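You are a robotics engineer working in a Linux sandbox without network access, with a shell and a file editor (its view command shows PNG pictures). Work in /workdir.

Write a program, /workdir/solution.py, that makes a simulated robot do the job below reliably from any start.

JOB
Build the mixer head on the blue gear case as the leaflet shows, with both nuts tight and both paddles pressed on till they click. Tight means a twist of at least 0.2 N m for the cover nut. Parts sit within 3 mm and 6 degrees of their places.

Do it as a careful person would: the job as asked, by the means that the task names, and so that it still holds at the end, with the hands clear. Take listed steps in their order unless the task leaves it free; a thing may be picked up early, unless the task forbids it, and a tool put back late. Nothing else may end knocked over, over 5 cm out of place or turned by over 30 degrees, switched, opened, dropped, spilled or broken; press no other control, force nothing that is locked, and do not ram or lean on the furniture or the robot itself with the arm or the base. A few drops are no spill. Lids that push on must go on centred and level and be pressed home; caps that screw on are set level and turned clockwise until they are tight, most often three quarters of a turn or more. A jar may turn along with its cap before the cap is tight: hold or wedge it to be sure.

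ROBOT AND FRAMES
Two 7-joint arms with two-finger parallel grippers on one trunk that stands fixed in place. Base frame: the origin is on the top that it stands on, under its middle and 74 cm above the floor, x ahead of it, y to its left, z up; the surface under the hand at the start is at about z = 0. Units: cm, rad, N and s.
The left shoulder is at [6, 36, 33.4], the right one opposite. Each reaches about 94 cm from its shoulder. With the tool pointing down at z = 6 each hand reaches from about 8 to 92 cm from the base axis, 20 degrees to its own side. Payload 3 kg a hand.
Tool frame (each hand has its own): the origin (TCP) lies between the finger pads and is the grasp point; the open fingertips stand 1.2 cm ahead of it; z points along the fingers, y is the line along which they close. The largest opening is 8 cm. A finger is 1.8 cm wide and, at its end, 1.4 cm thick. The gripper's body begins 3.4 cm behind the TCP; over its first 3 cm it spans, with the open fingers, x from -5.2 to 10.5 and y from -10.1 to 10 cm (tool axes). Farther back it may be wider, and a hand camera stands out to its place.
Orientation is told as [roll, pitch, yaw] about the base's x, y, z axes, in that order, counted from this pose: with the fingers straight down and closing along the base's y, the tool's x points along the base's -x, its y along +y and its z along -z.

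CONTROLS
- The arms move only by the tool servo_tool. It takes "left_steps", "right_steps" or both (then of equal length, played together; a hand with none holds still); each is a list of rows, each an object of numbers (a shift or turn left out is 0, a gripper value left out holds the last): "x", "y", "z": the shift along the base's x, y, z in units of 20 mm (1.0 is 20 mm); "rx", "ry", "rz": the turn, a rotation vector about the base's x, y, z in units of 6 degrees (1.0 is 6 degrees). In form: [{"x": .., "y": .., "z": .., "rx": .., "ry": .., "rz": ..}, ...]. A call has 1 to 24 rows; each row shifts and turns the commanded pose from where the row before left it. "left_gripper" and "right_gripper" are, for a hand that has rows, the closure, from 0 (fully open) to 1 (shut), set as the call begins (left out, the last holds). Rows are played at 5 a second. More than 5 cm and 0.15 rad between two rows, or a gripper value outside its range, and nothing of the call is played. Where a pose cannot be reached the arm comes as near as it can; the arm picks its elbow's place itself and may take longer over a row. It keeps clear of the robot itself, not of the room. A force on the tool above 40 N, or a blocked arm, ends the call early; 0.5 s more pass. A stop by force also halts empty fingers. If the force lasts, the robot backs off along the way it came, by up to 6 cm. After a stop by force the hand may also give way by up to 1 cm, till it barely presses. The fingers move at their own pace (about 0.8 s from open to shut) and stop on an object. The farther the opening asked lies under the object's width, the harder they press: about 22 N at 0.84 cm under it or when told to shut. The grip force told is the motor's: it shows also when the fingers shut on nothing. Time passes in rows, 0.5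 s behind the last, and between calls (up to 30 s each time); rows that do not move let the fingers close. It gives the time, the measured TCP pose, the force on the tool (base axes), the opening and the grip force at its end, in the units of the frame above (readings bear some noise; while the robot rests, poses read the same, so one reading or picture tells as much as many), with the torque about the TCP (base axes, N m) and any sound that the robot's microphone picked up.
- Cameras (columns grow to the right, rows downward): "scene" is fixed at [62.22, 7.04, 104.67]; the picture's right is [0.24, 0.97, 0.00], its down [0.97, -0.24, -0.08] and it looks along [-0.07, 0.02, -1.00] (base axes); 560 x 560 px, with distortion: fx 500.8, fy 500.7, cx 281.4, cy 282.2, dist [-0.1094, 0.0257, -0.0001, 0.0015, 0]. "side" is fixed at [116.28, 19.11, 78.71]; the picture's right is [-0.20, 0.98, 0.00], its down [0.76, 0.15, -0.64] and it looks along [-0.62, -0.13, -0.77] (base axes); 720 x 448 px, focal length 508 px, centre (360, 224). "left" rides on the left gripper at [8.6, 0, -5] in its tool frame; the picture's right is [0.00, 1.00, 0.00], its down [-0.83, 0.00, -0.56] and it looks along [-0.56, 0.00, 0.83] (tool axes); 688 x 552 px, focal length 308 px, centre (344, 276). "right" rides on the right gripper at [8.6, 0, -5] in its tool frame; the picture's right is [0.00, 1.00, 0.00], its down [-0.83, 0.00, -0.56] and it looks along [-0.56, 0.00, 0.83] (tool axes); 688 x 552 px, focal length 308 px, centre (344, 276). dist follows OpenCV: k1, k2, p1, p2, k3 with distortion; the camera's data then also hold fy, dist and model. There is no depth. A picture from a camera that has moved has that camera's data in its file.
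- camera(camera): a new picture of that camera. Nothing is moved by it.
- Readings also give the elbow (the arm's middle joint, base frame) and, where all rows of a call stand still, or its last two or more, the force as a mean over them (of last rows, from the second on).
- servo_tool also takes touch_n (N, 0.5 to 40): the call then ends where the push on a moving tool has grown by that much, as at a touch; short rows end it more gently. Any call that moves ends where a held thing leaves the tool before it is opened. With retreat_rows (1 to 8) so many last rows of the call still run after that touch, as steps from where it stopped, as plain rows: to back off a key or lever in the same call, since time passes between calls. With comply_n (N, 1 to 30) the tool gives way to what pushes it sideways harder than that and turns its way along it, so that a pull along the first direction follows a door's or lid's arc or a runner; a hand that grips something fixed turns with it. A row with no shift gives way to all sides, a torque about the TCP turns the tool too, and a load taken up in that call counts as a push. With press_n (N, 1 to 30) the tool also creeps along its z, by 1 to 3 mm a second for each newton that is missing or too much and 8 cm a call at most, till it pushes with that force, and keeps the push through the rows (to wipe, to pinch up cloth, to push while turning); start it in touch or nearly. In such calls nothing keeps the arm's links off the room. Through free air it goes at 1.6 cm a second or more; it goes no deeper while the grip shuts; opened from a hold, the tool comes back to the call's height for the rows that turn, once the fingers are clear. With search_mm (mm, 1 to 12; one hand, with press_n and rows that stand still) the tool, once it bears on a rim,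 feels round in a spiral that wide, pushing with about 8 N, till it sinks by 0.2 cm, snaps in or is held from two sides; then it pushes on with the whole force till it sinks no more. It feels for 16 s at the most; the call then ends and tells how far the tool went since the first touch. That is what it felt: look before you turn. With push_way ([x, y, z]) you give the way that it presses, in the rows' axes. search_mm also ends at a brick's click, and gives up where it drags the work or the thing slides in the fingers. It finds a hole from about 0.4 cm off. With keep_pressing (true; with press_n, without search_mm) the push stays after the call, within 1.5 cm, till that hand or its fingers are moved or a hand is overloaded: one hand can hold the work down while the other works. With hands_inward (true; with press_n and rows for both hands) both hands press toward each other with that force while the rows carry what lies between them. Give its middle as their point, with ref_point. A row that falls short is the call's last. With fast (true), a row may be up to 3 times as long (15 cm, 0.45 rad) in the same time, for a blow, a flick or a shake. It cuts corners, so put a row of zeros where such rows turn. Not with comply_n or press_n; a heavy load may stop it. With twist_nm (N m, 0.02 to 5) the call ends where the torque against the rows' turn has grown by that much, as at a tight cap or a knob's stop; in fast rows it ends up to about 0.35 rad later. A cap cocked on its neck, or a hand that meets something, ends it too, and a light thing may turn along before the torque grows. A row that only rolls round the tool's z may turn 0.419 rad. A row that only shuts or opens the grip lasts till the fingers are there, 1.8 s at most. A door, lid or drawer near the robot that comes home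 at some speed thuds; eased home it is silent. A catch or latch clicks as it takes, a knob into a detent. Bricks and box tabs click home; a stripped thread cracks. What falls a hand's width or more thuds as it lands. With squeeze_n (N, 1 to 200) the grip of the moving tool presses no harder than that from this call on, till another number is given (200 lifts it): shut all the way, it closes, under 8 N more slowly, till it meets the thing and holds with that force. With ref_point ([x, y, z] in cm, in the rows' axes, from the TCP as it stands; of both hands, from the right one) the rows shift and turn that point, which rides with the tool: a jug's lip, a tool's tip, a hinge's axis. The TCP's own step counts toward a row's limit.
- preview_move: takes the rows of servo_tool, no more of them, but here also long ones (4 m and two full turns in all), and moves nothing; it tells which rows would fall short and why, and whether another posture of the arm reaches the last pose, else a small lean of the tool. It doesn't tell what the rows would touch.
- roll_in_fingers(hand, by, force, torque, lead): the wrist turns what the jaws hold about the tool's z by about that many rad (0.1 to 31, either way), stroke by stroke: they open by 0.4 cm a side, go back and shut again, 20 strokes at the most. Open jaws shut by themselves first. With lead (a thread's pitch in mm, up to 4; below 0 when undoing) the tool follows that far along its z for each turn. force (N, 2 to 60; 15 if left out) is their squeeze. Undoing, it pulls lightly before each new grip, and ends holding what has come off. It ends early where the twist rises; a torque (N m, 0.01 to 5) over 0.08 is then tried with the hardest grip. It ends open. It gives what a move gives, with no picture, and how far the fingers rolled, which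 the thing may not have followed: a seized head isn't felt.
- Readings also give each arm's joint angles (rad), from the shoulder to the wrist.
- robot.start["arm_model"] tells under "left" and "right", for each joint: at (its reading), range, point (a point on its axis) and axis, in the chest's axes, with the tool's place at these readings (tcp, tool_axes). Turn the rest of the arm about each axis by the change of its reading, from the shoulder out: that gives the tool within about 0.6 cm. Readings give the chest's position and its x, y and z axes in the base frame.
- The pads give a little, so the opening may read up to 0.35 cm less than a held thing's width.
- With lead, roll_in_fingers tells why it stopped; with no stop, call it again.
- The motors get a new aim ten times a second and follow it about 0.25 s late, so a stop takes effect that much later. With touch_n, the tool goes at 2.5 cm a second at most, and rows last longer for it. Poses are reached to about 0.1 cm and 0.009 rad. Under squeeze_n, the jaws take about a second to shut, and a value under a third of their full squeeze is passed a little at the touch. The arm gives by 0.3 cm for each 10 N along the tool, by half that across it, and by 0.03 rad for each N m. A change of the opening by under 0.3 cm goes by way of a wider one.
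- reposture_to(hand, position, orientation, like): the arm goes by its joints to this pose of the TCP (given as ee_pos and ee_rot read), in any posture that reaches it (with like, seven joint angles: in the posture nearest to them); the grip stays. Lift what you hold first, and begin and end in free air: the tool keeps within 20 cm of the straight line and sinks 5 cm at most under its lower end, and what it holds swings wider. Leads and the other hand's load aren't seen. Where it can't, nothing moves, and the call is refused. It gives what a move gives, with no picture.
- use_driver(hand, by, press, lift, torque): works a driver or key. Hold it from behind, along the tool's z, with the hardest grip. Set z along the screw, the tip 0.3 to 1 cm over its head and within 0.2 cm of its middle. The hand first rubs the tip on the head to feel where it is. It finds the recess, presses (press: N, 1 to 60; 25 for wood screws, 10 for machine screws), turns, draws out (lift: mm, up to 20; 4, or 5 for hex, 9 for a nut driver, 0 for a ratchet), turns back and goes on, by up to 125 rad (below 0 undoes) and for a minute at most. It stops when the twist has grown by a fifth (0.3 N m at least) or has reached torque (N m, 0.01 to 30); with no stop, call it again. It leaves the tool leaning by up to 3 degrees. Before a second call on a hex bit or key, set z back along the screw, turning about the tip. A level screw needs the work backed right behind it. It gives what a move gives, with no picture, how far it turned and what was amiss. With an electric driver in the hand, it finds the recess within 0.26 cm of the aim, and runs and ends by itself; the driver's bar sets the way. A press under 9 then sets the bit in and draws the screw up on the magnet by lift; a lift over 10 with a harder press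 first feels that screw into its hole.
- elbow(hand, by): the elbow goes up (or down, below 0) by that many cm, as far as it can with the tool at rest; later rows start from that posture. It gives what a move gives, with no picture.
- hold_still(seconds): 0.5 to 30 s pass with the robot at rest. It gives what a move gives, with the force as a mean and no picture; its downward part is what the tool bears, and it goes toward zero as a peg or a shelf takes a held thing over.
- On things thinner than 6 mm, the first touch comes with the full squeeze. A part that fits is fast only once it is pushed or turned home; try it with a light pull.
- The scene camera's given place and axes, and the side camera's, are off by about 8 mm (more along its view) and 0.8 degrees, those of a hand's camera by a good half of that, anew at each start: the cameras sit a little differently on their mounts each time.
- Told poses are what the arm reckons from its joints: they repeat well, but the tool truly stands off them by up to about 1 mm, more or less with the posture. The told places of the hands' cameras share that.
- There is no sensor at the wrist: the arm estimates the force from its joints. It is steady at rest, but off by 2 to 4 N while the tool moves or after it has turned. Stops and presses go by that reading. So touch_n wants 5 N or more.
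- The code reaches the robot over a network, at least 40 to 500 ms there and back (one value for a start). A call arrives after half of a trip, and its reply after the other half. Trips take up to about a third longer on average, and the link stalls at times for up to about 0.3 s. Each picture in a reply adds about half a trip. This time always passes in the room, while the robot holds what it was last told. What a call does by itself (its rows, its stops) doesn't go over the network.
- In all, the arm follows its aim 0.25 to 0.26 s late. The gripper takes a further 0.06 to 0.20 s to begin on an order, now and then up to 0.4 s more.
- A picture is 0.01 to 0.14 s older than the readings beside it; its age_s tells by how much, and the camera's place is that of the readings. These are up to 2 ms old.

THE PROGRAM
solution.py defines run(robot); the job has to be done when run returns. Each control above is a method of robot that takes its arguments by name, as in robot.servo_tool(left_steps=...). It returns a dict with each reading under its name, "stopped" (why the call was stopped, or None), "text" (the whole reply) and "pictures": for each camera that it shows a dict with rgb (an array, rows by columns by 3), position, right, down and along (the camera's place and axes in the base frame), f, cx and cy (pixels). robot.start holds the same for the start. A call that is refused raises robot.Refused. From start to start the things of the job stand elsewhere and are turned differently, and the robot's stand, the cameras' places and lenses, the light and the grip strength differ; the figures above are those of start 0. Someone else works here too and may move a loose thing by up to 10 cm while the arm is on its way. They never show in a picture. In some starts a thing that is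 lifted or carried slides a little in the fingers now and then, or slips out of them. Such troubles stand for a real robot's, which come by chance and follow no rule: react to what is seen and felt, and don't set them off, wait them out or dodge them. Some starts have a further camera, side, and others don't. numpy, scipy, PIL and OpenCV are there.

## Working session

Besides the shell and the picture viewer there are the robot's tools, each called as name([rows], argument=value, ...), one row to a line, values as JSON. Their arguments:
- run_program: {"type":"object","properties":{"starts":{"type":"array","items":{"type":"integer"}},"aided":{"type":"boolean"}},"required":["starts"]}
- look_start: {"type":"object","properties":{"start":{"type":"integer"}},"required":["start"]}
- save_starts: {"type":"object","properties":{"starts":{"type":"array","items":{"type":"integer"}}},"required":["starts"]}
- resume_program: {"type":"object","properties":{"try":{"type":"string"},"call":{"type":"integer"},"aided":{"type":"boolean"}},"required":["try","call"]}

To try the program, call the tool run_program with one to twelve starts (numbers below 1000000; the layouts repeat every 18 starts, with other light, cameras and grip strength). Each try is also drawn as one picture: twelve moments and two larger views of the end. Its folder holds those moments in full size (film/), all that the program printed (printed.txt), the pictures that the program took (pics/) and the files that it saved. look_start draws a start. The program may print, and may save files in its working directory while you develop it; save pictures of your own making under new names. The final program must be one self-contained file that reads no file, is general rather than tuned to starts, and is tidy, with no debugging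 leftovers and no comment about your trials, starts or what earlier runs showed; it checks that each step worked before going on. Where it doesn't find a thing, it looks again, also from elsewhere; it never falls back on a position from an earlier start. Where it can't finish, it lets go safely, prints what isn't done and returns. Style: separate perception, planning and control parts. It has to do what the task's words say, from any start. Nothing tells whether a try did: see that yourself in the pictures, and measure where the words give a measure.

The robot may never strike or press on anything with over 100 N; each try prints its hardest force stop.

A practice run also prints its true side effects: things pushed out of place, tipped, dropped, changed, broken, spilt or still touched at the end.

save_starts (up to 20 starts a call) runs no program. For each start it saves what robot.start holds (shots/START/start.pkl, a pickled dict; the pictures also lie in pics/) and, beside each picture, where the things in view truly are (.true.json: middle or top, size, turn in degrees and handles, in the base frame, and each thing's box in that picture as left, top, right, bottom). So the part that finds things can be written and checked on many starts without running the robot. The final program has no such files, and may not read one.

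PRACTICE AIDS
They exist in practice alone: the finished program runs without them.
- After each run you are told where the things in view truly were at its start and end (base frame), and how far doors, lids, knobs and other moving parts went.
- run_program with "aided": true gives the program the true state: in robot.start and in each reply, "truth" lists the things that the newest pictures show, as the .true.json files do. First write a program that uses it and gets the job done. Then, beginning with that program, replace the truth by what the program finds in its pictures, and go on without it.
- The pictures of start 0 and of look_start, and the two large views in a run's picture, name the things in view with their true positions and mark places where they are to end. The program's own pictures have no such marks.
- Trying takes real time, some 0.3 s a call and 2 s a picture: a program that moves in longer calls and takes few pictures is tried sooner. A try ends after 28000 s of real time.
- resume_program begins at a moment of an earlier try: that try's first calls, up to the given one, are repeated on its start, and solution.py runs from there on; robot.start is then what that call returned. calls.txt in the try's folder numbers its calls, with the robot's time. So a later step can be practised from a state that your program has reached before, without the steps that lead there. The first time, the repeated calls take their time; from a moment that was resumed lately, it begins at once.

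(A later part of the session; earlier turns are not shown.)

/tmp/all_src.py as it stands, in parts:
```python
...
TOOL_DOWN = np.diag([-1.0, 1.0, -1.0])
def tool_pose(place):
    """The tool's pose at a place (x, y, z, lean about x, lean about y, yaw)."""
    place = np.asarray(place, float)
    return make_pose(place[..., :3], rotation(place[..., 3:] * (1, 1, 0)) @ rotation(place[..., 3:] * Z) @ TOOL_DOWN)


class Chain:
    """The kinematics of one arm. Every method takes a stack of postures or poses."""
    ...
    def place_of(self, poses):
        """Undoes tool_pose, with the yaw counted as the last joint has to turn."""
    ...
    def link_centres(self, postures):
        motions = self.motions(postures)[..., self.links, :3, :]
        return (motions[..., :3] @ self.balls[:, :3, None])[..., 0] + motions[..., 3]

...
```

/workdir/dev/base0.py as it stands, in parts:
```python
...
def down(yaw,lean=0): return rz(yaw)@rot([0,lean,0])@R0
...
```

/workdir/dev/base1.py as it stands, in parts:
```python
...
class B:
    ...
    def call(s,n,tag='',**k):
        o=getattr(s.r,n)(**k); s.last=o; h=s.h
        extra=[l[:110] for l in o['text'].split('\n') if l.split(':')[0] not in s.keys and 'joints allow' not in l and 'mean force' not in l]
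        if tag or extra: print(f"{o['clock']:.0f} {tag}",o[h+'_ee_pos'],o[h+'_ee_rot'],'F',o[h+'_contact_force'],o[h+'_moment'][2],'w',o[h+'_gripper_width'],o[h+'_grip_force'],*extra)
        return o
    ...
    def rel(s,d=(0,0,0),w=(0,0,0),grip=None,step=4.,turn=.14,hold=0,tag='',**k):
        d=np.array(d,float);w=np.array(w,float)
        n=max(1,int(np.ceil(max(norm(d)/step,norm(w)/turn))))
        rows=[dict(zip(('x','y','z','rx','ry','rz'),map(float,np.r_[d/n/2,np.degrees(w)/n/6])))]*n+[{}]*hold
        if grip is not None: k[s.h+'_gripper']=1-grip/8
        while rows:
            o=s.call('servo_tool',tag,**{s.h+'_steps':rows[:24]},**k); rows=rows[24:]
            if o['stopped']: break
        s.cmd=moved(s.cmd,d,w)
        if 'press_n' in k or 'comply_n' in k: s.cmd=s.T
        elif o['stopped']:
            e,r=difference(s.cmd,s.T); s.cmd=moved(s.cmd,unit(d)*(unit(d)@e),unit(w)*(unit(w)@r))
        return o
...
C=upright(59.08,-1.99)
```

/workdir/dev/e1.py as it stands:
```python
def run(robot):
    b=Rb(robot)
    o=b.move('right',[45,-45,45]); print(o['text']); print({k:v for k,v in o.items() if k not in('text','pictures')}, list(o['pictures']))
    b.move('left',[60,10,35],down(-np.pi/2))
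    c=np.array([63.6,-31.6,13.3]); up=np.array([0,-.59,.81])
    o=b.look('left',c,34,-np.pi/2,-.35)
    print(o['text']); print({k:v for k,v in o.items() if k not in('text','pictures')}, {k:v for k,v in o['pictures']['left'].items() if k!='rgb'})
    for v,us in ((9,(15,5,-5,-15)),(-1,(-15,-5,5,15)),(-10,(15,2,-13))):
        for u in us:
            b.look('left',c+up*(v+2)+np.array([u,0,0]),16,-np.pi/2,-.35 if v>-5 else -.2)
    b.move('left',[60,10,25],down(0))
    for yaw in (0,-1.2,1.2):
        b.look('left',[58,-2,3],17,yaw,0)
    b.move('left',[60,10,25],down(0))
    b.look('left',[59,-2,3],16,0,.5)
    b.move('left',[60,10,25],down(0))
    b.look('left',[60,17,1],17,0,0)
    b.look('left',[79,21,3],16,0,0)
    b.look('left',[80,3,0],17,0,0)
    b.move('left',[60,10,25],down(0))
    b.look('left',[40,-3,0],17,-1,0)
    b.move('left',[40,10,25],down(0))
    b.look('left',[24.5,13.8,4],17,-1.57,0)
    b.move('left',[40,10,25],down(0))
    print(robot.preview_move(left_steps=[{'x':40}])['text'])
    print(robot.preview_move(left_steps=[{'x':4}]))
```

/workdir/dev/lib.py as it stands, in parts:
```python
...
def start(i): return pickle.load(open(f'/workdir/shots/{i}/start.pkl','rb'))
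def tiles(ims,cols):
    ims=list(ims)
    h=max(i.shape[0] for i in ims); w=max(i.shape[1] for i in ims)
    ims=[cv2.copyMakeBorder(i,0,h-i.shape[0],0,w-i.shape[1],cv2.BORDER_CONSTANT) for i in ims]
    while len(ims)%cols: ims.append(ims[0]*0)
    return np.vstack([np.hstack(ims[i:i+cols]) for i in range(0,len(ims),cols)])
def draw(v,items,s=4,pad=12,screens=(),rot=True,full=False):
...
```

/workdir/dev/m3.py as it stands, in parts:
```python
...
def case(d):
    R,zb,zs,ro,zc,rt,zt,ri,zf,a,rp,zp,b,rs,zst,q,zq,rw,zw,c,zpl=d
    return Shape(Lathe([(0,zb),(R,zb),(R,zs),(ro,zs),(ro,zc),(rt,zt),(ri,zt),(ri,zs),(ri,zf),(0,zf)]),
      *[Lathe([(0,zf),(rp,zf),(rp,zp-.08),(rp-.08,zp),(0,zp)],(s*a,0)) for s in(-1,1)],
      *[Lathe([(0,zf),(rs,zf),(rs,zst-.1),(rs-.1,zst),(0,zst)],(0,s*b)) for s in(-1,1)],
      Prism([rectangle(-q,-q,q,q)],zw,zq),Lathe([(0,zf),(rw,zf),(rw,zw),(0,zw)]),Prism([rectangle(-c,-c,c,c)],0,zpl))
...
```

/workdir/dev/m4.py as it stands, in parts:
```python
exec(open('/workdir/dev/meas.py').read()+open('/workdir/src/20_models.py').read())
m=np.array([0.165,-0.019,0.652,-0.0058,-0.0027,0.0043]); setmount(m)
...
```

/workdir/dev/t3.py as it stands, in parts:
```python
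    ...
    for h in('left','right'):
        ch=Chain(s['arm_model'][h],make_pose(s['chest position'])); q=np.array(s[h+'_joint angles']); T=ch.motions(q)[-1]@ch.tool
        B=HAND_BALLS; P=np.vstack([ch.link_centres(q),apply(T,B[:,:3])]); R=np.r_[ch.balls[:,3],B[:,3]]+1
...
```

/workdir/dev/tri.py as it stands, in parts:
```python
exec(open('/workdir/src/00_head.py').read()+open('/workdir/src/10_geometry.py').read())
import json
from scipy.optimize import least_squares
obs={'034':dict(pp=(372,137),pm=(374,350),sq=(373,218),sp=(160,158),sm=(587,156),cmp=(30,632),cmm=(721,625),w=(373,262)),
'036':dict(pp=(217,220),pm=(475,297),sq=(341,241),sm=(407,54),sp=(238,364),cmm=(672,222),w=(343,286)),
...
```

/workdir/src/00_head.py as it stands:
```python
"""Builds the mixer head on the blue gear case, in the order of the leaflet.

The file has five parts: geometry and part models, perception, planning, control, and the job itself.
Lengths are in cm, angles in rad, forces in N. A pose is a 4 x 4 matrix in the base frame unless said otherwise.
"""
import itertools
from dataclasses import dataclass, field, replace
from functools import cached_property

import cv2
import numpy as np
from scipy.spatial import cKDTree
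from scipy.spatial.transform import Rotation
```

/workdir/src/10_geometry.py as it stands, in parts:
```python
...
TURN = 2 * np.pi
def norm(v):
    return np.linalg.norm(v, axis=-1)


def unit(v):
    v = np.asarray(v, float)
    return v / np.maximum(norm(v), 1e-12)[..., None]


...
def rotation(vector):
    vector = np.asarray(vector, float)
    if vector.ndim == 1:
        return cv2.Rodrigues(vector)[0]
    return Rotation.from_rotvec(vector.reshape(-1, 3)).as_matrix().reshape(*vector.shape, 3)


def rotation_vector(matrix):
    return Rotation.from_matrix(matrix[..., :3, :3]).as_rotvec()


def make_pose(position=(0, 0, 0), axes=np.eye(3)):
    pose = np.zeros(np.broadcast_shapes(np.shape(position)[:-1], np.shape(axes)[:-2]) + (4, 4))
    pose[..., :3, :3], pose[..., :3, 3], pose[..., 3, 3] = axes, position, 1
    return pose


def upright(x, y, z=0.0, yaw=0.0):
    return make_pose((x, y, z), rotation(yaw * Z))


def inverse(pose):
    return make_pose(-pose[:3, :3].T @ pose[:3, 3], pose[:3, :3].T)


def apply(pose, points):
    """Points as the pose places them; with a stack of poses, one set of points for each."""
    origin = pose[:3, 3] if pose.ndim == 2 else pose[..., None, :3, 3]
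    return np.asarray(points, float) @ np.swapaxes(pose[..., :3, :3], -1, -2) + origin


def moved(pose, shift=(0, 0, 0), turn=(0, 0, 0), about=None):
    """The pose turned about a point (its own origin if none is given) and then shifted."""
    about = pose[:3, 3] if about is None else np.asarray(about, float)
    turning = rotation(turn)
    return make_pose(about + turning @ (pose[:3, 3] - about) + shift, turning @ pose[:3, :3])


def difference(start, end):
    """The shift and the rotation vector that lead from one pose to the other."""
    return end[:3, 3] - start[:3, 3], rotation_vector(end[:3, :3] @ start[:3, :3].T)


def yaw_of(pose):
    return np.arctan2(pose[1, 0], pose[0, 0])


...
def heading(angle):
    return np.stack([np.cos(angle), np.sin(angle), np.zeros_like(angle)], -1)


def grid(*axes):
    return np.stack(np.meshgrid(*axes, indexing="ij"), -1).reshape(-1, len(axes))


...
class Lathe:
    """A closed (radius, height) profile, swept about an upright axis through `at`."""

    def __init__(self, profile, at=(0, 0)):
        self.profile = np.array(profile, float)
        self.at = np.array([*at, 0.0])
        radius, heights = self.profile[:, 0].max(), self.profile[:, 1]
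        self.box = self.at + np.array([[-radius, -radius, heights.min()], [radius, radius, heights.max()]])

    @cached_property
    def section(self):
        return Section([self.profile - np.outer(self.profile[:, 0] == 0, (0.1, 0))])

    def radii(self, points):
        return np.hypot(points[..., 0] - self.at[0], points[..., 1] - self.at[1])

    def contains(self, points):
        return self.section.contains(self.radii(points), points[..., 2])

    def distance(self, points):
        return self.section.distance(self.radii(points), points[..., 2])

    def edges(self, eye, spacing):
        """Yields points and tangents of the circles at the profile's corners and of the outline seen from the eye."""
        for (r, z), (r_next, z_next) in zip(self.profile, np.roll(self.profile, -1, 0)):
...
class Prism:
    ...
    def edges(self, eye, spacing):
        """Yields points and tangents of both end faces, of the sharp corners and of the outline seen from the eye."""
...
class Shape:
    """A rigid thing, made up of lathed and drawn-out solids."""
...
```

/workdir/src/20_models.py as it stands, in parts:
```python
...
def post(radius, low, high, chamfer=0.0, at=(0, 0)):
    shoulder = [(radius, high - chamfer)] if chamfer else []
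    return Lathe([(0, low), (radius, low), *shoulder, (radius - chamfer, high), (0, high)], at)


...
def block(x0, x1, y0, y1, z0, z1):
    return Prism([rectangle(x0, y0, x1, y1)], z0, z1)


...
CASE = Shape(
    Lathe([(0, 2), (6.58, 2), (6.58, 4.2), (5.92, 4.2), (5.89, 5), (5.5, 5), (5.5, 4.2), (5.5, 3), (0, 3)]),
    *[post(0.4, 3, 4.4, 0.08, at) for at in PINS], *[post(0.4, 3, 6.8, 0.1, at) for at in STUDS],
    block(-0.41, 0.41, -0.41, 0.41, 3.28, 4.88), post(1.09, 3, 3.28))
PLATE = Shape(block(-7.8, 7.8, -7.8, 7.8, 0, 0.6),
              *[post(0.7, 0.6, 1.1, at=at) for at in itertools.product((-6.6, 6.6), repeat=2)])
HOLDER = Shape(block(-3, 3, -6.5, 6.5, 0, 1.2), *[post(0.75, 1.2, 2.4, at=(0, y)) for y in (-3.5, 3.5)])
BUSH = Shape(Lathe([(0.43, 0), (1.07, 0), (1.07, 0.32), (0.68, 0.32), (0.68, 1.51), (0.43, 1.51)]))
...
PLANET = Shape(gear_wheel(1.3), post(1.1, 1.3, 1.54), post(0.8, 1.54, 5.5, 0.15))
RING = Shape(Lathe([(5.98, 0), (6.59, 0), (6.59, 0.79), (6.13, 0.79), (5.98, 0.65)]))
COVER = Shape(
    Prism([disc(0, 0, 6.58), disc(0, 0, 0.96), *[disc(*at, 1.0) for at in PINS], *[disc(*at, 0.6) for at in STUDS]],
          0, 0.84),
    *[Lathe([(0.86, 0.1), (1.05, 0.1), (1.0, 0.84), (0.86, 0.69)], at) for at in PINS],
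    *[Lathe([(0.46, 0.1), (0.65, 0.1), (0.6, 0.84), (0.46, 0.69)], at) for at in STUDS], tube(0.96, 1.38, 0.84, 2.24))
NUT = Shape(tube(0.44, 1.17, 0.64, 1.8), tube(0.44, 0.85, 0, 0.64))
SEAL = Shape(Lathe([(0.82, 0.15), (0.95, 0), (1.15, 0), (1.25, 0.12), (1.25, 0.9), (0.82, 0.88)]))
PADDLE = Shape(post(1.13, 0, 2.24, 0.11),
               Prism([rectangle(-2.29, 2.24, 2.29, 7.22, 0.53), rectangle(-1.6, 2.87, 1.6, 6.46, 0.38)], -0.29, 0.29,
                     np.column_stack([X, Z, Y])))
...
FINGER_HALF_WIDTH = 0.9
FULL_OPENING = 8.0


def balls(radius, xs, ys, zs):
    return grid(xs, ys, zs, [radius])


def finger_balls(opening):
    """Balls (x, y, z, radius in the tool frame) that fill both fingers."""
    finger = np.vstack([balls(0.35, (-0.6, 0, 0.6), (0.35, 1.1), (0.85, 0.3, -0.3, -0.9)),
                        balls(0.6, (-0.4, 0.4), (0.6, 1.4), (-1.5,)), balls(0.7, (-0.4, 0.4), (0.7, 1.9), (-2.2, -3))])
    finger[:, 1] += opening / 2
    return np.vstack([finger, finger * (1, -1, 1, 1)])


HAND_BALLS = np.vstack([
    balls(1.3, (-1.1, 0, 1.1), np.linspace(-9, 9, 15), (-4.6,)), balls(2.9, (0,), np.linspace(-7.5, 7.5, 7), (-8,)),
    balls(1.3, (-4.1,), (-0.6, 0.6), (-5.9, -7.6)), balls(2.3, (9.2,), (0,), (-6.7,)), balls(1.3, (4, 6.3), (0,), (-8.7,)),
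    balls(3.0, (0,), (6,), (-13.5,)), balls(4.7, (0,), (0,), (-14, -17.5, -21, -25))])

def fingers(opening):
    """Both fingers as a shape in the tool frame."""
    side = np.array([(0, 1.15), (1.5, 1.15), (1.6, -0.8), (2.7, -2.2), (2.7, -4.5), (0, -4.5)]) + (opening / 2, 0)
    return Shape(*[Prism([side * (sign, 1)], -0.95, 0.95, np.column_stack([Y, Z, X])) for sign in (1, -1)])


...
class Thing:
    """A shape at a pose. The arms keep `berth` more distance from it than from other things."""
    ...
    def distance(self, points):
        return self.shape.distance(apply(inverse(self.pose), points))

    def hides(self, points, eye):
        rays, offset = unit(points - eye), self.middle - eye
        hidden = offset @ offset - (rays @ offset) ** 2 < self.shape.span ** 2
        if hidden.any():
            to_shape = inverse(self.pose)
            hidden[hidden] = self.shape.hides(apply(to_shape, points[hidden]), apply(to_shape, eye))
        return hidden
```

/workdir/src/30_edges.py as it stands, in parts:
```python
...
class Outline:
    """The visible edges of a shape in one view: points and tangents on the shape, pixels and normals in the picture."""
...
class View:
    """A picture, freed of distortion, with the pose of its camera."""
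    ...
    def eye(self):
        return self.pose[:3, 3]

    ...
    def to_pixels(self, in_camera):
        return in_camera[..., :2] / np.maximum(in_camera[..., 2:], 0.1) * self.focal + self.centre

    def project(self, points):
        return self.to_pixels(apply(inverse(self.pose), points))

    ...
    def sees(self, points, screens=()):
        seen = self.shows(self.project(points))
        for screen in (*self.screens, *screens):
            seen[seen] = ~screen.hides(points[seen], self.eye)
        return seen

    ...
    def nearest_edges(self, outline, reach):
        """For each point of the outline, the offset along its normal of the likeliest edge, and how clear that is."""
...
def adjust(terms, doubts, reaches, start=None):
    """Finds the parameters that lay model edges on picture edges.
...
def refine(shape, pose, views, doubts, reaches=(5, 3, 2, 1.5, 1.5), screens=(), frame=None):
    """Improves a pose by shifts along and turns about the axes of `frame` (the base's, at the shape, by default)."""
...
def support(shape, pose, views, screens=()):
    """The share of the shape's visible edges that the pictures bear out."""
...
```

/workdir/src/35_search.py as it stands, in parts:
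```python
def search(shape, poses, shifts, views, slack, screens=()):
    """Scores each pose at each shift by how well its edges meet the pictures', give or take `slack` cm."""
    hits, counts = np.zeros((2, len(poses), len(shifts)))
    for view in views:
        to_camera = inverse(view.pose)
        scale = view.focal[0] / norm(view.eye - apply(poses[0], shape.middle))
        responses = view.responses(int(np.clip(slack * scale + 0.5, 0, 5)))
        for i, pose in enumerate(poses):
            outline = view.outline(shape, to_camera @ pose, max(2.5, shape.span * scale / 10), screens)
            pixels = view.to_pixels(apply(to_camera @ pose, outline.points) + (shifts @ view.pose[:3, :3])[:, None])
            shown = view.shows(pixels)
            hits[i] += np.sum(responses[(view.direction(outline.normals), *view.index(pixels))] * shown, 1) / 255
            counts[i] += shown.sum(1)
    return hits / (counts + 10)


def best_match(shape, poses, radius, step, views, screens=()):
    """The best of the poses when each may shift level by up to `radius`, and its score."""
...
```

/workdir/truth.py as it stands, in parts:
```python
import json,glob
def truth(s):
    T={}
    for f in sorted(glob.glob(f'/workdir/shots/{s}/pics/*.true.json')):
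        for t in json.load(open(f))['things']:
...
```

```bash
cd /workdir && cat > src/55_routes.py <<'E'


AMPLE_ROOM = 3.0
ARM_BERTH = 1.0


def room_for(centres, radii, things):
    """How far each ball stays from the table and the things, as far as that matters."""
    radii = np.broadcast_to(radii, centres.shape[:-1])
    room = np.minimum(centres[..., 2] - radii, AMPLE_ROOM)
    squares = np.einsum("...i,...i", centres, centres)
    for thing in things:
        middle, span = thing.middle, thing.shape.span + thing.berth + AMPLE_ROOM
        near = squares - 2 * centres @ middle + middle @ middle < (span + radii) ** 2
        if near.any():
            room[near] = np.minimum(room[near], thing.distance(centres[near]) - radii[near] - thing.berth)
    return room


def room_for_balls(poses, filling, things):
    return room_for(apply(poses, filling[:, :3]), filling[:, 3], things)


def hand_balls(opening, load=None):
    """Balls that fill the hand and what it holds."""
    held = [] if load is None else [np.insert(apply(load.pose, load.shape.skin), 3, 0.05, 1)]
    return np.vstack([finger_balls(opening), HAND_BALLS, *held])


def effort(steps):
    """A length for steps between places that counts turning too."""
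    return norm(steps * (1, 1, 1, 20, 20, 12))


def resampled(corners, count):
    lengths = np.concatenate([[0], np.cumsum(effort(np.diff(corners, axis=0)) + 1e-9)])
    return np.column_stack([np.interp(np.linspace(0, lengths[-1], count), lengths, column) for column in corners.T])


def usual_postures(chain, places):
    """The postures at these places with the elbow up, and whether the arm reaches them."""
    bearings = chain.bearing(places)
    starts = np.zeros((len(places), 6))
    starts[:, :3] = chain.shoulder + 50 * heading(bearings) - 8 * Z
    starts[:, 5] = bearings + chain.middle_yaw
    guesses = np.tile([0, 0, 0, 2.3, 0, 0.85, chain.limits[:, 6].mean()], (len(places), 1))
    guesses[:, 0] = bearings * np.sign(chain.axes[0, 2])
    postures, reached = chain.follow(guesses, tool_pose(np.linspace(starts, places, 8, axis=1)))
    return postures[:, -1], reached


def room_at(chain, places, filling, things):
    """The least room that hand and arm have at each place; far below zero where the arm doesn't reach."""
    room = room_for_balls(tool_pose(places), filling, things).min(1)
    free = room > 0
    if free.any():
        postures, reached = usual_postures(chain, places[free])
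        for_arm = room_for(chain.link_centres(postures), chain.balls[:, 3] + ARM_BERTH, things).min(1)
        room[free] = np.where(reached, np.minimum(room[free], for_arm), -np.inf)
    return room


def plain_routes(start, goal):
    """Routes by two corners: straight, level before they climb, or up, across and down."""
    routes = [[start, start, goal, goal]]
    for height in (0, 4, 7, 9.5, 12, 15, 20, 26, 33, 42):
        routes.append([start, *[np.r_[end[:2], max(end[2], height), end[3:]] for end in (start, goal)], goal])
    for before in (9, 12, 16, 22, 30):
        share = max(0, 1 - before / max(norm(goal[:2] - start[:2]), 1))
        middle = start[:2] + share * (goal[:2] - start[:2])
        routes.append([start, np.r_[middle, start[2], goal[3:]], np.r_[middle, goal[2:]], goal])
    return np.array(routes)


def roundabout_routes(start, goal, dice, count=120):
    shares = np.sort(dice.choice([0, 0, 0.3, 0.7, 1, 1], (count, 2, 2)), 1).repeat(3, 2)
    corners = start + shares * (goal - start)
    corners[..., :2] += dice.normal(0, 1, (count, 2, 2)) * dice.choice([0, 6, 14], (count, 2, 1))
    corners[..., 2] += dice.exponential(8, (count, 2))
    return np.array([[start, *pair, goal] for pair in corners])


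def find_routes(chain, posture, start, goal, filling, things, onward=()):
    """Yields the clear routes to a place from which the arm can go on through the `onward` ones, short and low first."""
    dice = np.random.default_rng(0)
    at_ends = room_for_balls(tool_pose([start, goal]), filling, things).min(0)
    for attempt in range(4):
        routes = roundabout_routes(start, goal, dice) if attempt else plain_routes(start, goal)
        paths = np.array([resampled(route, 60) for route in routes])
        room = room_for_balls(tool_pose(paths), filling, things)
        clear = np.all(room > np.minimum(at_ends - 0.1, 0.9), (1, 2))
        if not clear.any():
            continue
        routes, paths, room = routes[clear], paths[clear], room[clear]
        tail = np.tile(resampled(np.array([goal, goal, *onward]), 6), (len(paths), 1, 1))
        postures, kept = chain.follow(posture, tool_pose(np.concatenate([paths, tail], 1)))
        for_arm = room_for(chain.link_centres(postures), chain.balls[:, 3] + ARM_BERTH, things)
        kept &= np.all(for_arm > np.minimum(for_arm[:, :1] - 0.1, 0), (1, 2))
        costs = effort(np.diff(routes, axis=1)).sum(1) + 3 * paths[..., 2].mean(1) - 2 * room.min(2).mean(1)
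        yield from routes[kept][np.argsort(costs[kept])][:3]


def viewing_place(point, distance, yaw, angle=0.45):
    """The place of the upright tool whose camera has the point that far off, at that angle from straight down."""
    sight = CAMERA + distance * np.array([-np.sin(angle), 0, np.cos(angle)])
    return np.r_[point - rotation(yaw * Z) @ TOOL_DOWN @ sight, 0, 0, yaw]


def in_good_view(pose, points, things):
    """Which points the camera sees well with the tool at that pose."""
    x, y, z = (apply(inverse(pose), points) - CAMERA).T
    seen = (x < 0.03 * z) & (x > -1.05 * z) & (np.abs(y) < 0.85 * np.hypot(x, z)) & (x * x + y * y + z * z < 42 ** 2)
    for thing in things:
        seen[seen] = ~thing.hides(points[seen], apply(pose, CAMERA))
    return seen


def plan_survey(chain, start, points, wanted, things, most):
    """Places from which to see each of the points as often as wanted."""
    places = grid(np.arange(5, 90, 9), np.arange(-54, 55, 9), (20, 28), [0], [0], (-2.3, -0.8, 0.8, 2.3))
    places = places[cKDTree(points[:, :2]).query(places[:, :2])[0] < 12]
    places[:, 5] += chain.bearing(places) + chain.middle_yaw
    places = places[room_at(chain, places, hand_balls(FULL_OPENING), things) > 2.5]
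    seen = np.array([in_good_view(pose, points, things) for pose in tool_pose(places)]).reshape(-1, len(points))
    wanted, chosen, ordered = wanted.copy(), [], [start]
    while len(places) and len(chosen) < most:
        gains = seen @ np.maximum(wanted, 0)
        for place in chosen:
            gains[norm(apply(tool_pose(places), [CAMERA])[:, 0] - apply(tool_pose(place), CAMERA)) < 10] = 0
        if gains.max() < 0.015 * len(points):
            break
        chosen.append(places[gains.argmax()])
        wanted -= seen[gains.argmax()]
    while chosen:
        ordered.append(chosen.pop(effort(np.array(chosen) - ordered[-1]).argmin()))
    return ordered[1:]
E
cat > src/70_control.py <<'E'


# ======================================================================================================================
# Control
# ======================================================================================================================

class Setback(Exception):
    """A step didn't work out. It may if it is tried anew."""


class Link:
    """The robot, with its newest readings."""

    def __init__(self, robot):
        self.robot = robot
        self.readings = dict(robot.start)

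    def call(self, control, **arguments):
        try:
            reply = getattr(self.robot, control)(**arguments)
        except self.robot.Refused as refusal:
            raise Setback(f"{control} was refused: {refusal}") from refusal
        self.readings.update(reply)
        return reply

    def view(self, camera):
        return View(self.call("camera", camera=camera)["pictures"][camera])


class Arm:
    """One arm with its gripper and camera. `aim` is the pose that the rows sent so far have commanded."""
    MOST_ROWS = 24

    def __init__(self, link, name):
        self.link, self.name = link, name
        chest = make_pose(link.readings["chest position"], np.transpose(link.readings["chest axes"]))
        self.chain = Chain(link.readings["arm_model"][name], chest)
        self.aim = self.pose
        self.mount = make_pose()
        self.load = None

    def read(self, name):
        return np.array(self.link.readings[f"{self.name}_{name}"], float)

    @property
    def pose(self):
        return make_pose(self.read("ee_pos"), Rotation.from_euler("xyz", self.read("ee_rot")).as_matrix() @ TOOL_DOWN)

    @property
    def place(self):
        return self.chain.place_of(self.aim)

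    @property
    def opening(self):
        return float(self.read("gripper_width"))

    def look(self):
        view = self.link.view(self.name)
        view.pose = view.told @ self.mount
        view.screens = [Thing(fingers(round(self.opening, 1)), self.pose)]
        return view

    def rows(self, poses):
        steps = [np.concatenate(difference(a, b)) for a, b in zip([self.aim, *poses], poses)]
        units = np.repeat([2, np.radians(6)], 3)
        return {f"{self.name}_steps": [dict(zip(("x", "y", "z", "rx", "ry", "rz"), (s / units).tolist())) for s in steps]}

    def play(self, poses, opening=None, **options):
        """Goes through the poses, one a row. Gives the last reply."""
        if opening is not None:
            options[f"{self.name}_gripper"] = float(np.clip(1 - opening / FULL_OPENING, 0, 1))
        for batch in np.array_split(np.array(poses), -(-len(poses) // self.MOST_ROWS)):
            reply = self.link.call("servo_tool", **self.rows(batch), **options)
            way, off = difference(self.aim, batch[-1]), difference(batch[-1], self.pose)
            self.aim = batch[-1]
            if reply["stopped"]:
                self.aim = moved(self.aim, *[unit(w) * (unit(w) @ o) * (norm(w) > 0.02) for w, o in zip(way, off)])
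            if norm(difference(self.aim, self.pose)[0]) > 0.6:
                self.aim = self.pose
                reply["stopped"] = reply["stopped"] or "the arm fell short"
            if reply["stopped"]:
                break
        return reply

    def eased(self, corners, stride, turn=0.14):
        """Poses along the legs between places, with a soft start and stop on each."""
        poses = []
        for a, b in zip(corners, corners[1:]):
            strides = max(norm(b[:3] - a[:3]) / stride, (norm(b[3:5] - a[3:5]) + abs(b[5] - a[5])) / turn)
            if strides > 1e-6:
                paces = np.r_[0.3, 0.7, np.ones(int(strides) - 1), 0.7, 0.3] if strides > 1 else np.ones(2)
                poses.extend(tool_pose(a + np.outer(np.cumsum(paces) / paces.sum(), b - a)))
        return poses or [self.aim]

    def follow(self, corners, stride=4.5, **options):
        """Goes through free air by way of these places."""
        reply = self.play(self.eased([self.place, *corners], stride), **options)
        if reply["stopped"]:
            self.aim = self.pose
            raise Setback(f"the {self.name} arm was stopped: {reply['stopped']}")
        self.aim = moved(self.aim, *[0.25 * off for off in difference(self.aim, self.pose)])

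    def go(self, pose, **options):
        self.follow([self.chain.place_of(pose)], **options)

    def in_reach(self, corners):
        """Asks the robot itself whether it can go by way of these places."""
        legs = zip([self.place, *corners], corners)
        places = np.vstack([np.linspace(a, b, min(5, int(effort(b - a) / 12) + 2))[1:] for a, b in legs])
        return "fall short" not in self.link.call("preview_move", **self.rows(tool_pose(places)))["text"]

    def reposture(self):
        """Brings the elbow back to its usual place."""
        postures, _ = usual_postures(self.chain, self.place[None])
        self.link.call("reposture_to", hand=self.name, position=self.read("ee_pos").tolist(),
                       orientation=self.read("ee_rot").tolist(), like=postures[0].tolist())
        self.aim = self.pose

    def route_to(self, goal, things, opening, onward=()):
        filling = hand_balls(self.opening, self.load)
        if opening is not None:
            filling = np.vstack([filling, finger_balls(opening)])
        routes = find_routes(self.chain, self.read("joint angles"), self.place, goal, filling, things, onward)
        return next((route[1:] for route in routes if self.in_reach([*route[1:], *onward])), None)

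    def travel(self, goal, things, onward=(), opening=None):
        """Goes round the things to a place, in a posture from which it can go on through the `onward` places."""
        stride = 4.5 if self.load is None else 3.0
        route = self.route_to(goal, things, opening, onward)
        if route is None:
            bearing = (self.chain.bearing(self.place) + self.chain.bearing(goal)) / 2
            open_air = np.r_[self.chain.shoulder + 50 * heading(np.clip(bearing, -0.8, 0.8)) + 6 * Z, 0, 0,
                             bearing + self.chain.middle_yaw]
            detour = self.route_to(open_air, things, None)
            if detour is not None:
                self.follow(detour, stride)
                self.reposture()
                route = self.route_to(goal, things, opening, onward)
        if route is None:
            raise Setback(f"the {self.name} arm finds no way to {np.round(goal[:3])}")
        self.follow(route, stride, opening=opening)
E
python3 - <<'E'
p='/workdir/src/10_geometry.py'; s=open(p).read()
s=s.replace('''    def contains(self, points):
        return np.any([solid''','''    @cached_property
    def skin(self):
        """Points spread over the shape's edges and sides."""
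        points = np.vstack([self.edges(100 * eye, 0.5)[0] for eye in (X, Y)])
        return points[np.unique(np.round(points / (0.25 + self.span / 10) * (1, 1, 3)), axis=0, return_index=True)[1]]

    def contains(self, points):
        return np.any([solid''')
open(p,'w').write(s)
p='/workdir/src/20_models.py'; s=open(p).read()
s=s.replace('FULL_OPENING = 8.0\n','FULL_OPENING = 8.0\nCAMERA = np.array([8.6, 0, -5])\n').replace('def fingers(','@lru_cache\ndef fingers(')
open(p,'w').write(s)
p='/workdir/src/00_head.py'; s=open(p).read()
s=s.replace('import cached_property','import cached_property, lru_cache')
open(p,'w').write(s)
E
cat >> src/35_search.py <<'E'


def find_case(near, view):
    """The pose of the case from one close picture, or None."""
    poses = [upright(*near[:2], 0, yaw) for yaw in np.arange(0, np.pi, 0.06)]
    pose, _ = best_match(PLATED_CASE, poses, 6, 0.4, [view])
    fits = [refine(PLATED_CASE, pose @ upright(0, 0, 0, turn), [view], [0.5, 0.5, 0.6, 0.01, 0.01, 0.05], (8, 5, 3, 2, 2))
            for turn in (0, TURN / 4)]
    best = max(fits, key=lambda fit: support(CASE, fit, [view]))
    return best if support(CASE, best, [view]) > 0.4 else None


def calibrate(views, case):
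    """How a hand camera truly sits on its mount, and the pose of the case, from pictures taken all round the case."""
    def mount_of(values):
        return make_pose(values[:3], rotation(values[3:6]))

    def case_of(values):
        return upright(*(case[:2, 3] + values[6:8]), 0, yaw_of(case) + values[8])

    def placer(view):
        return lambda values: inverse(view.told @ mount_of(values)) @ case_of(values)

    def misfits(values):
        return np.ravel([apply(placer(view)(values), CASE.skin) - apply(fit, CASE.skin) for view, fit in zip(views, fits)])

    doubts = np.array([0.6, 0.6, 0.9, 0.01, 0.01, 0.01, 2, 2, 0.05])
    fits = []
    for view in views:
        pose, _ = best_match(PLATED_CASE, [case], 3, 0.2, [view])
        fits.append(inverse(view.pose) @ refine(PLATED_CASE, pose, [view], [0.5, 0.5, 0.6, 0.01, 0.01, 0.03], (8, 5, 3, 2)))
    rough = least_squares(lambda values: np.r_[misfits(values), values / doubts], np.zeros(9), x_scale=doubts).x
    values = adjust([(view, CASE, placer(view), ()) for view in views], doubts, (4, 3, 2, 1.5, 1.5, 1.5), rough)
    return mount_of(values), case_of(values)
E
python3 - <<'E'
p='/workdir/src/00_head.py'; s=open(p).read()
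s=s.replace('from scipy.spatial import','from scipy.optimize import least_squares\nfrom scipy.spatial import')
open(p,'w').write(s)
p='/workdir/src/20_models.py'; s=open(p).read()
s=s.replace('HOLDER = ','PLATED_CASE = Shape(*CASE.solids, *PLATE.solids)\nHOLDER = ')
open(p,'w').write(s)
E
cat > dev/t4.py <<'E'
exec(open('/workdir/dev/lib.py').read())
D=pickle.load(open('/workdir/runs/003_start0/data.pkl','rb'))
print([d[0] for d in D])
V=[]
for tag,h,p,rd in D:
    if tag=='case':
        v=View(p); v.tool=make_pose(rd['left_ee_pos'],Rotation.from_euler('xyz',rd['left_ee_rot']).as_matrix()@TOOL_DOWN); v.screens=[Thing(fingers(8.),v.tool)]; V.append(v)
for v in V:
    t=time.time(); c=find_case(np.array([61,1,0]),v); print(v.eye,c[:3,3],yaw_of(c),support(CASE,c,[v]),support(CASE,c@upright(0,0,0,TURN/4),[v]),support(PLATE,c,[v],[Thing(CASE,c)]),time.time()-t)
t=time.time(); M,C=calibrate(V,c); print(M[:3,3],rotation_vector(M)*1000,C[:3,3],yaw_of(C),time.time()-t)
for v in V: v.pose=v.told@M
cv2.imwrite('/workdir/v/a.png',tiles([draw(v,[(PLATED_CASE,C)],600) for v in V[:6]],3))
print([len(s.skin) for s in (CASE,RING,COVER,BUSH,PADDLE,PLANET,SEAL)])
E
python3 dev/t4.py
```

```text
['case', 'case', 'case', 'case', 'case', 'case', 'case', 'case', 'case', 'case', 'case', 'bush', 'bush', 'bush', 'bush', 'nut', 'nut', 'nut', 'nut', 'planet', 'planet', 'planet', 'planet', 'ring', 'ring', 'ring', 'cover', 'cover', 'cover', 'cover', 'seal', 'seal', 'seal', 'seal', 'paddle', 'paddle', 'paddle', 'paddle', 'paddle', 'paddle', 'post', 'post', 'post', 'finger', 'finger', 'finger', 'finger', 'finger', 'hand', 'hand', 'hand', 'hand', 'scene']
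[54.99 -9.8  15.59] [58.94 -2.22  0.25] 3.129691490765162 0.5024600917654154 0.45064219934857275 0.34883195304194997 1.7048499584197998
[50.08 -4.6  15.56] [58.72 -2.2   0.48] 0.0037559277480030133 0.8303052260557892 0.6890785866596658 0.19930663126889303 1.685096263885498
[51.21  2.79 15.5 ] [58.71 -2.11  0.14] 0.01380879293454792 0.459828639502876 0.42681308976063587 0.36843431160479534 1.7918720245361328
[57.45  6.35 15.47] [59.03 -1.87  0.2 ] -3.1369035332886104 0.4385973222513841 0.3677977526022431 0.4106602975456132 1.6758692264556885
[64.37  3.64 15.59] [58.98 -1.71  0.14] 0.029911841943387057 0.43051692775999423 0.39297639304857346 0.24042532624753013 1.4833905696868896
[66.48 -3.36 15.56] [59.51 -1.81  0.37] 0.009988453376953386 0.5491823555843246 0.47272318212073006 0.2929719849805007 1.6143500804901123
[63.02 -8.84 15.53] [59.55 -2.23  0.28] -0.005613679486935622 0.4807750495743361 0.4177316524870279 0.2802094231618967 1.5889153480529785
[64.1  -4.27 24.16] [59.46 -1.84  0.22] 0.021677121209504716 0.5192957787726529 0.458547253533707 0.3260603641911501 1.6363131999969482
[60.84  3.78 24.07] [59.12 -1.66  0.54] 0.008319385167496834 0.8308735324194997 0.7377379902756221 0.23066413267531335 1.4322075843811035
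[52.56  1.04 24.33] [58.69 -2.11  0.04] -3.1252317099264886 0.5244434114559517 0.47943217923818465 0.35153056856217546 1.4303522109985352
[48.66 12.56 10.88] [58.63 -1.51  0.14] 0.004893463535571053 0.7157453776963423 0.6282919195247595 0.3773602273530106 1.2953433990478516
[ 0.16 -0.02  0.64] [-6.1  -3.    5.56] [59.08 -1.99  0.  ] -0.0025647780646404893 1.7150495052337646
[271, 120, 194, 78, 95, 204, 83]
```

View /workdir/v/a.png

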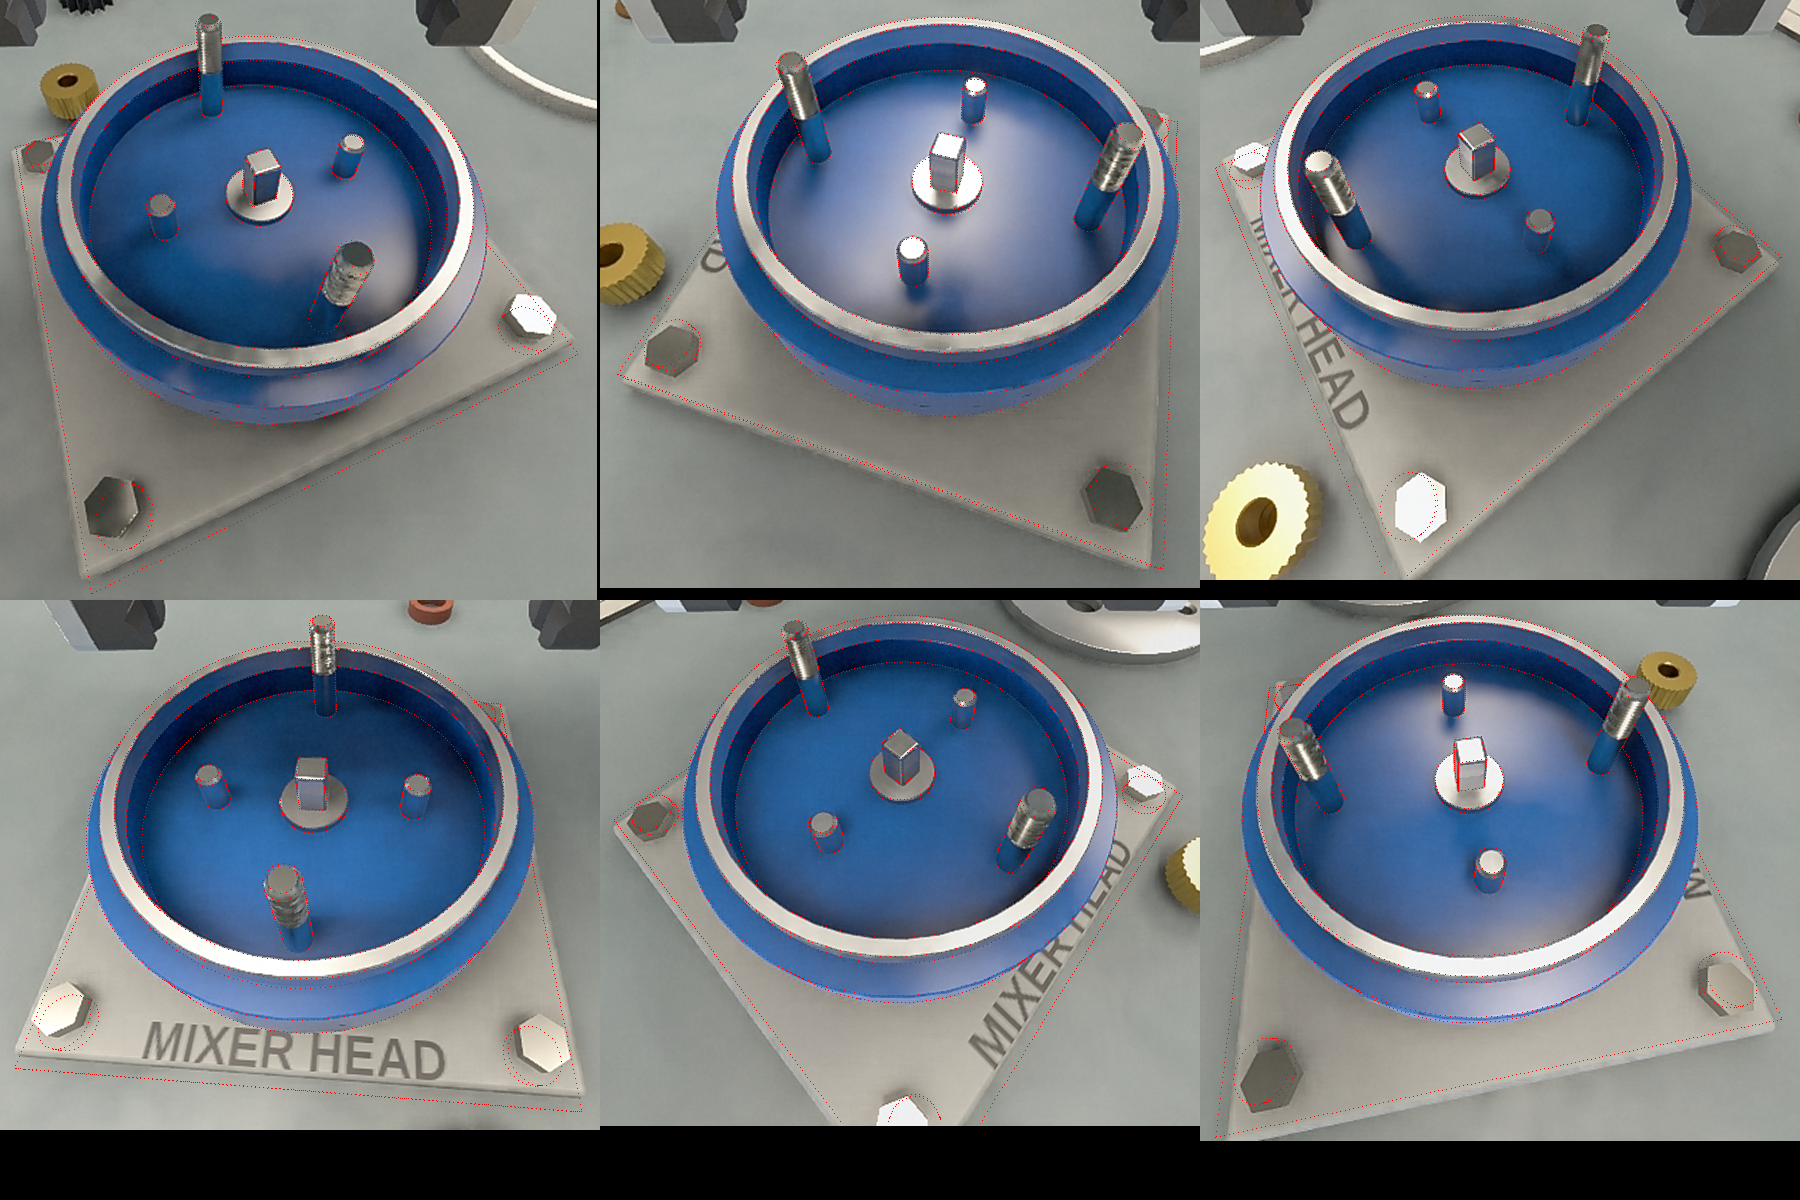

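```bash
cd /workdir && cat >> dev/lib.py <<'E'
def fitdims(make,d0,items,reaches=(6,4,3,2,2,1.5,1.5,1.5),sig=.3,doubts=[0]*6,screens=()):
    """items: list of (pose, views); each pose gets its own correction"""
    d=np.array(d0,float); d0=d.copy(); poses=[p for p,_ in items]; n=len(d)
    for reach in reaches:
        A=[];b=[];w=[]
        sh=make(d); alts=[make(d+1e-6*e) for e in np.eye(n)]
        for k,(_,views) in enumerate(items):
          pose=poses[k]
          for v in views:
            C=inverse(v.pose)@pose; eye=inverse(C)[:3,3]; sp=.0913
            P,Tn=sh.edges(eye,sp); px=v.to_pixels(apply(C,P)); ok=~sh.hides(P,eye)&v.sees(apply(pose,P),screens)
            nn=unit(v.to_pixels(apply(C,P+.01*Tn))-px)[:,::-1]*(1,-1)
            off,cl=v.nearest_edges(Outline(P[ok],Tn[ok],px[ok],nn[ok]),reach)
            J=np.zeros((ok.sum(),n+6*len(items)))
            try:
                for j,a in enumerate(alts): J[:,j]=np.sum((v.to_pixels(apply(C,a.edges(eye,sp)[0]))-px)*nn,1)[ok]/1e-6
            except ValueError: continue
            for j,e in enumerate(np.eye(6)): J[:,n+6*k+j]=np.sum((v.project(apply(moved(pose,e[:3]*1e-6,e[3:]*1e-6),P))-px)*nn,1)[ok]/1e-6
            A.append(J);b.append(off);w.append(cl)
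        A=np.vstack(A);b=np.concatenate(b);cl=np.concatenate(w); st=np.zeros(A.shape[1])
        s=np.r_[np.ones(n)*sig,np.tile(np.maximum(doubts,1e-7),len(items))]
        for sc in (.6,.4,.3,.3):
            w=.2*cl**2/(1+((b-A@st)/(sc*reach))**2)**2
            st=np.linalg.solve((A.T*w)@A+np.diag(s**-2.),(A.T*w)@b-np.r_[(d-d0)/sig**2,np.zeros(6*len(items))])
        d+=st[:n]; poses=[moved(p,st[n+6*k:][:3],st[n+6*k+3:][:3]) for k,p in enumerate(poses)]
    print('dims',d.round(3).tolist(),'support',np.array([support(make(d),p,v,screens) for p,(_,v) in zip(poses,items)]))
    return d,poses
def toolof(rd,h): return make_pose(rd[h+'_ee_pos'],Rotation.from_euler('xyz',rd[h+'_ee_rot']).as_matrix()@TOOL_DOWN)
E
cat > dev/t4.py <<'E'
exec(open('/workdir/dev/lib.py').read())
D=pickle.load(open('/workdir/runs/003_start0/data.pkl','rb'))
M=make_pose([0.165,-0.019,0.652],rotation([-0.0058,-0.0027,0.0043])); C=upright(59.08,-1.99)
V={}
for tag,h,p,rd in D:
    if h=='left':
        v=View(p); v.pose=v.told@M; v.screens=[Thing(fingers(8.),toolof(rd,h))]; V.setdefault(tag,[]).append(v)
mk=lambda d:Shape(block(-d[0],d[0],-d[0],d[0],0,d[1]),*[post(d[3],d[1],d[1]+d[4],at=at) for at in itertools.product((-d[2],d[2]),repeat=2)])
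vs=V['case']+V['cover']+V['ring']+V['seal']
d,_=fitdims(mk,[7,2,6,.55,.4],[(C,vs)],screens=[Thing(CASE,C)])
ims=[draw(v,[(mk(d),C)],450,screens=[Thing(CASE,C)]) for v in (V['case'][0],V['case'][10],V['case'][7],V['case'][8])]
N=refine(NUT,upright(54.15,7.6),V['nut'],[.3,.3,0,0,0,0]); print(N[:3,3])
ims+=[draw(v,[(NUT,N)],450) for v in V['nut']]
cv2.imwrite('/workdir/v/a.png',tiles(ims,4))
E
python3 dev/t4.py
```

```text
dims [6.911, 1.848, 6.079, 0.478, 0.45] support [0.2]
[54.23  7.62  0.  ]
```

View /workdir/v/a.png

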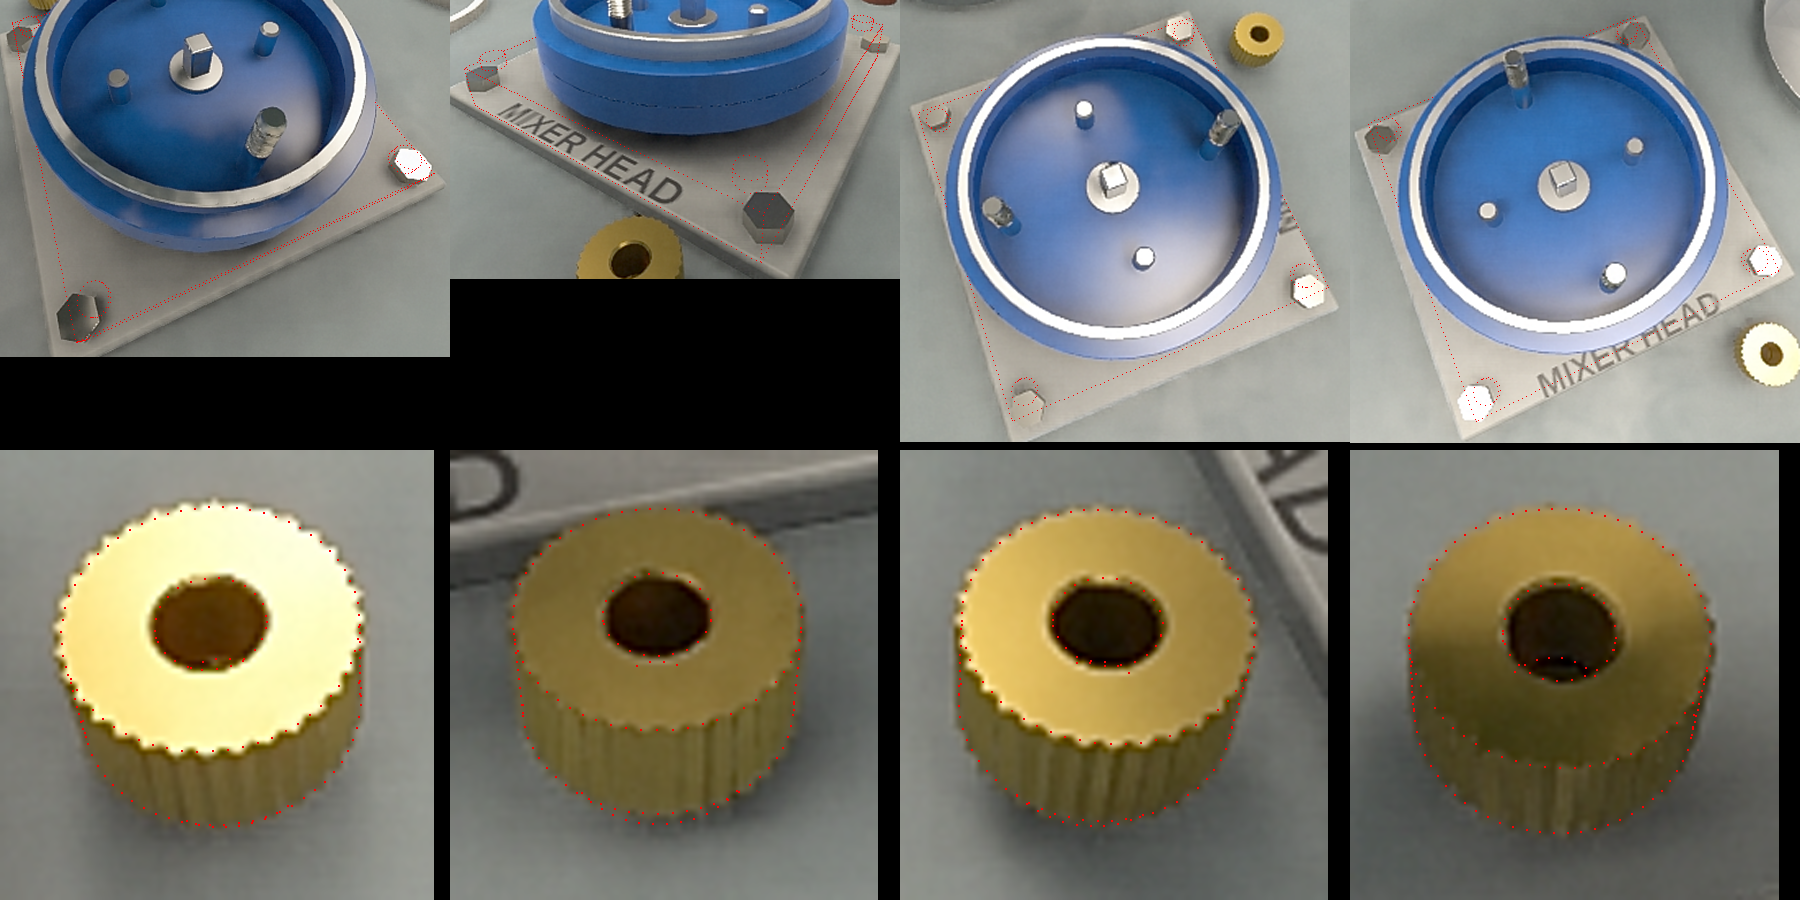

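```bash
cd /workdir && sed -i 's/\[7,2,6,.55,.4\]/[7.6,.7,6.5,.55,.4]/' dev/t4.py && python3 dev/t4.py && sed -i 's/\[7.6,.7,6.5,.55,.4\]/[7.7,.5,6.6,.55,.4]/' dev/t4.py && python3 dev/t4.py
```

```text
dims [7.501, 0.441, 6.46, 0.554, 0.789] support [0.34]
[54.23  7.62  0.  ]
dims [7.639, 0.521, 6.596, 0.519, 0.35] support [0.31]
[54.23  7.62  0.  ]
```

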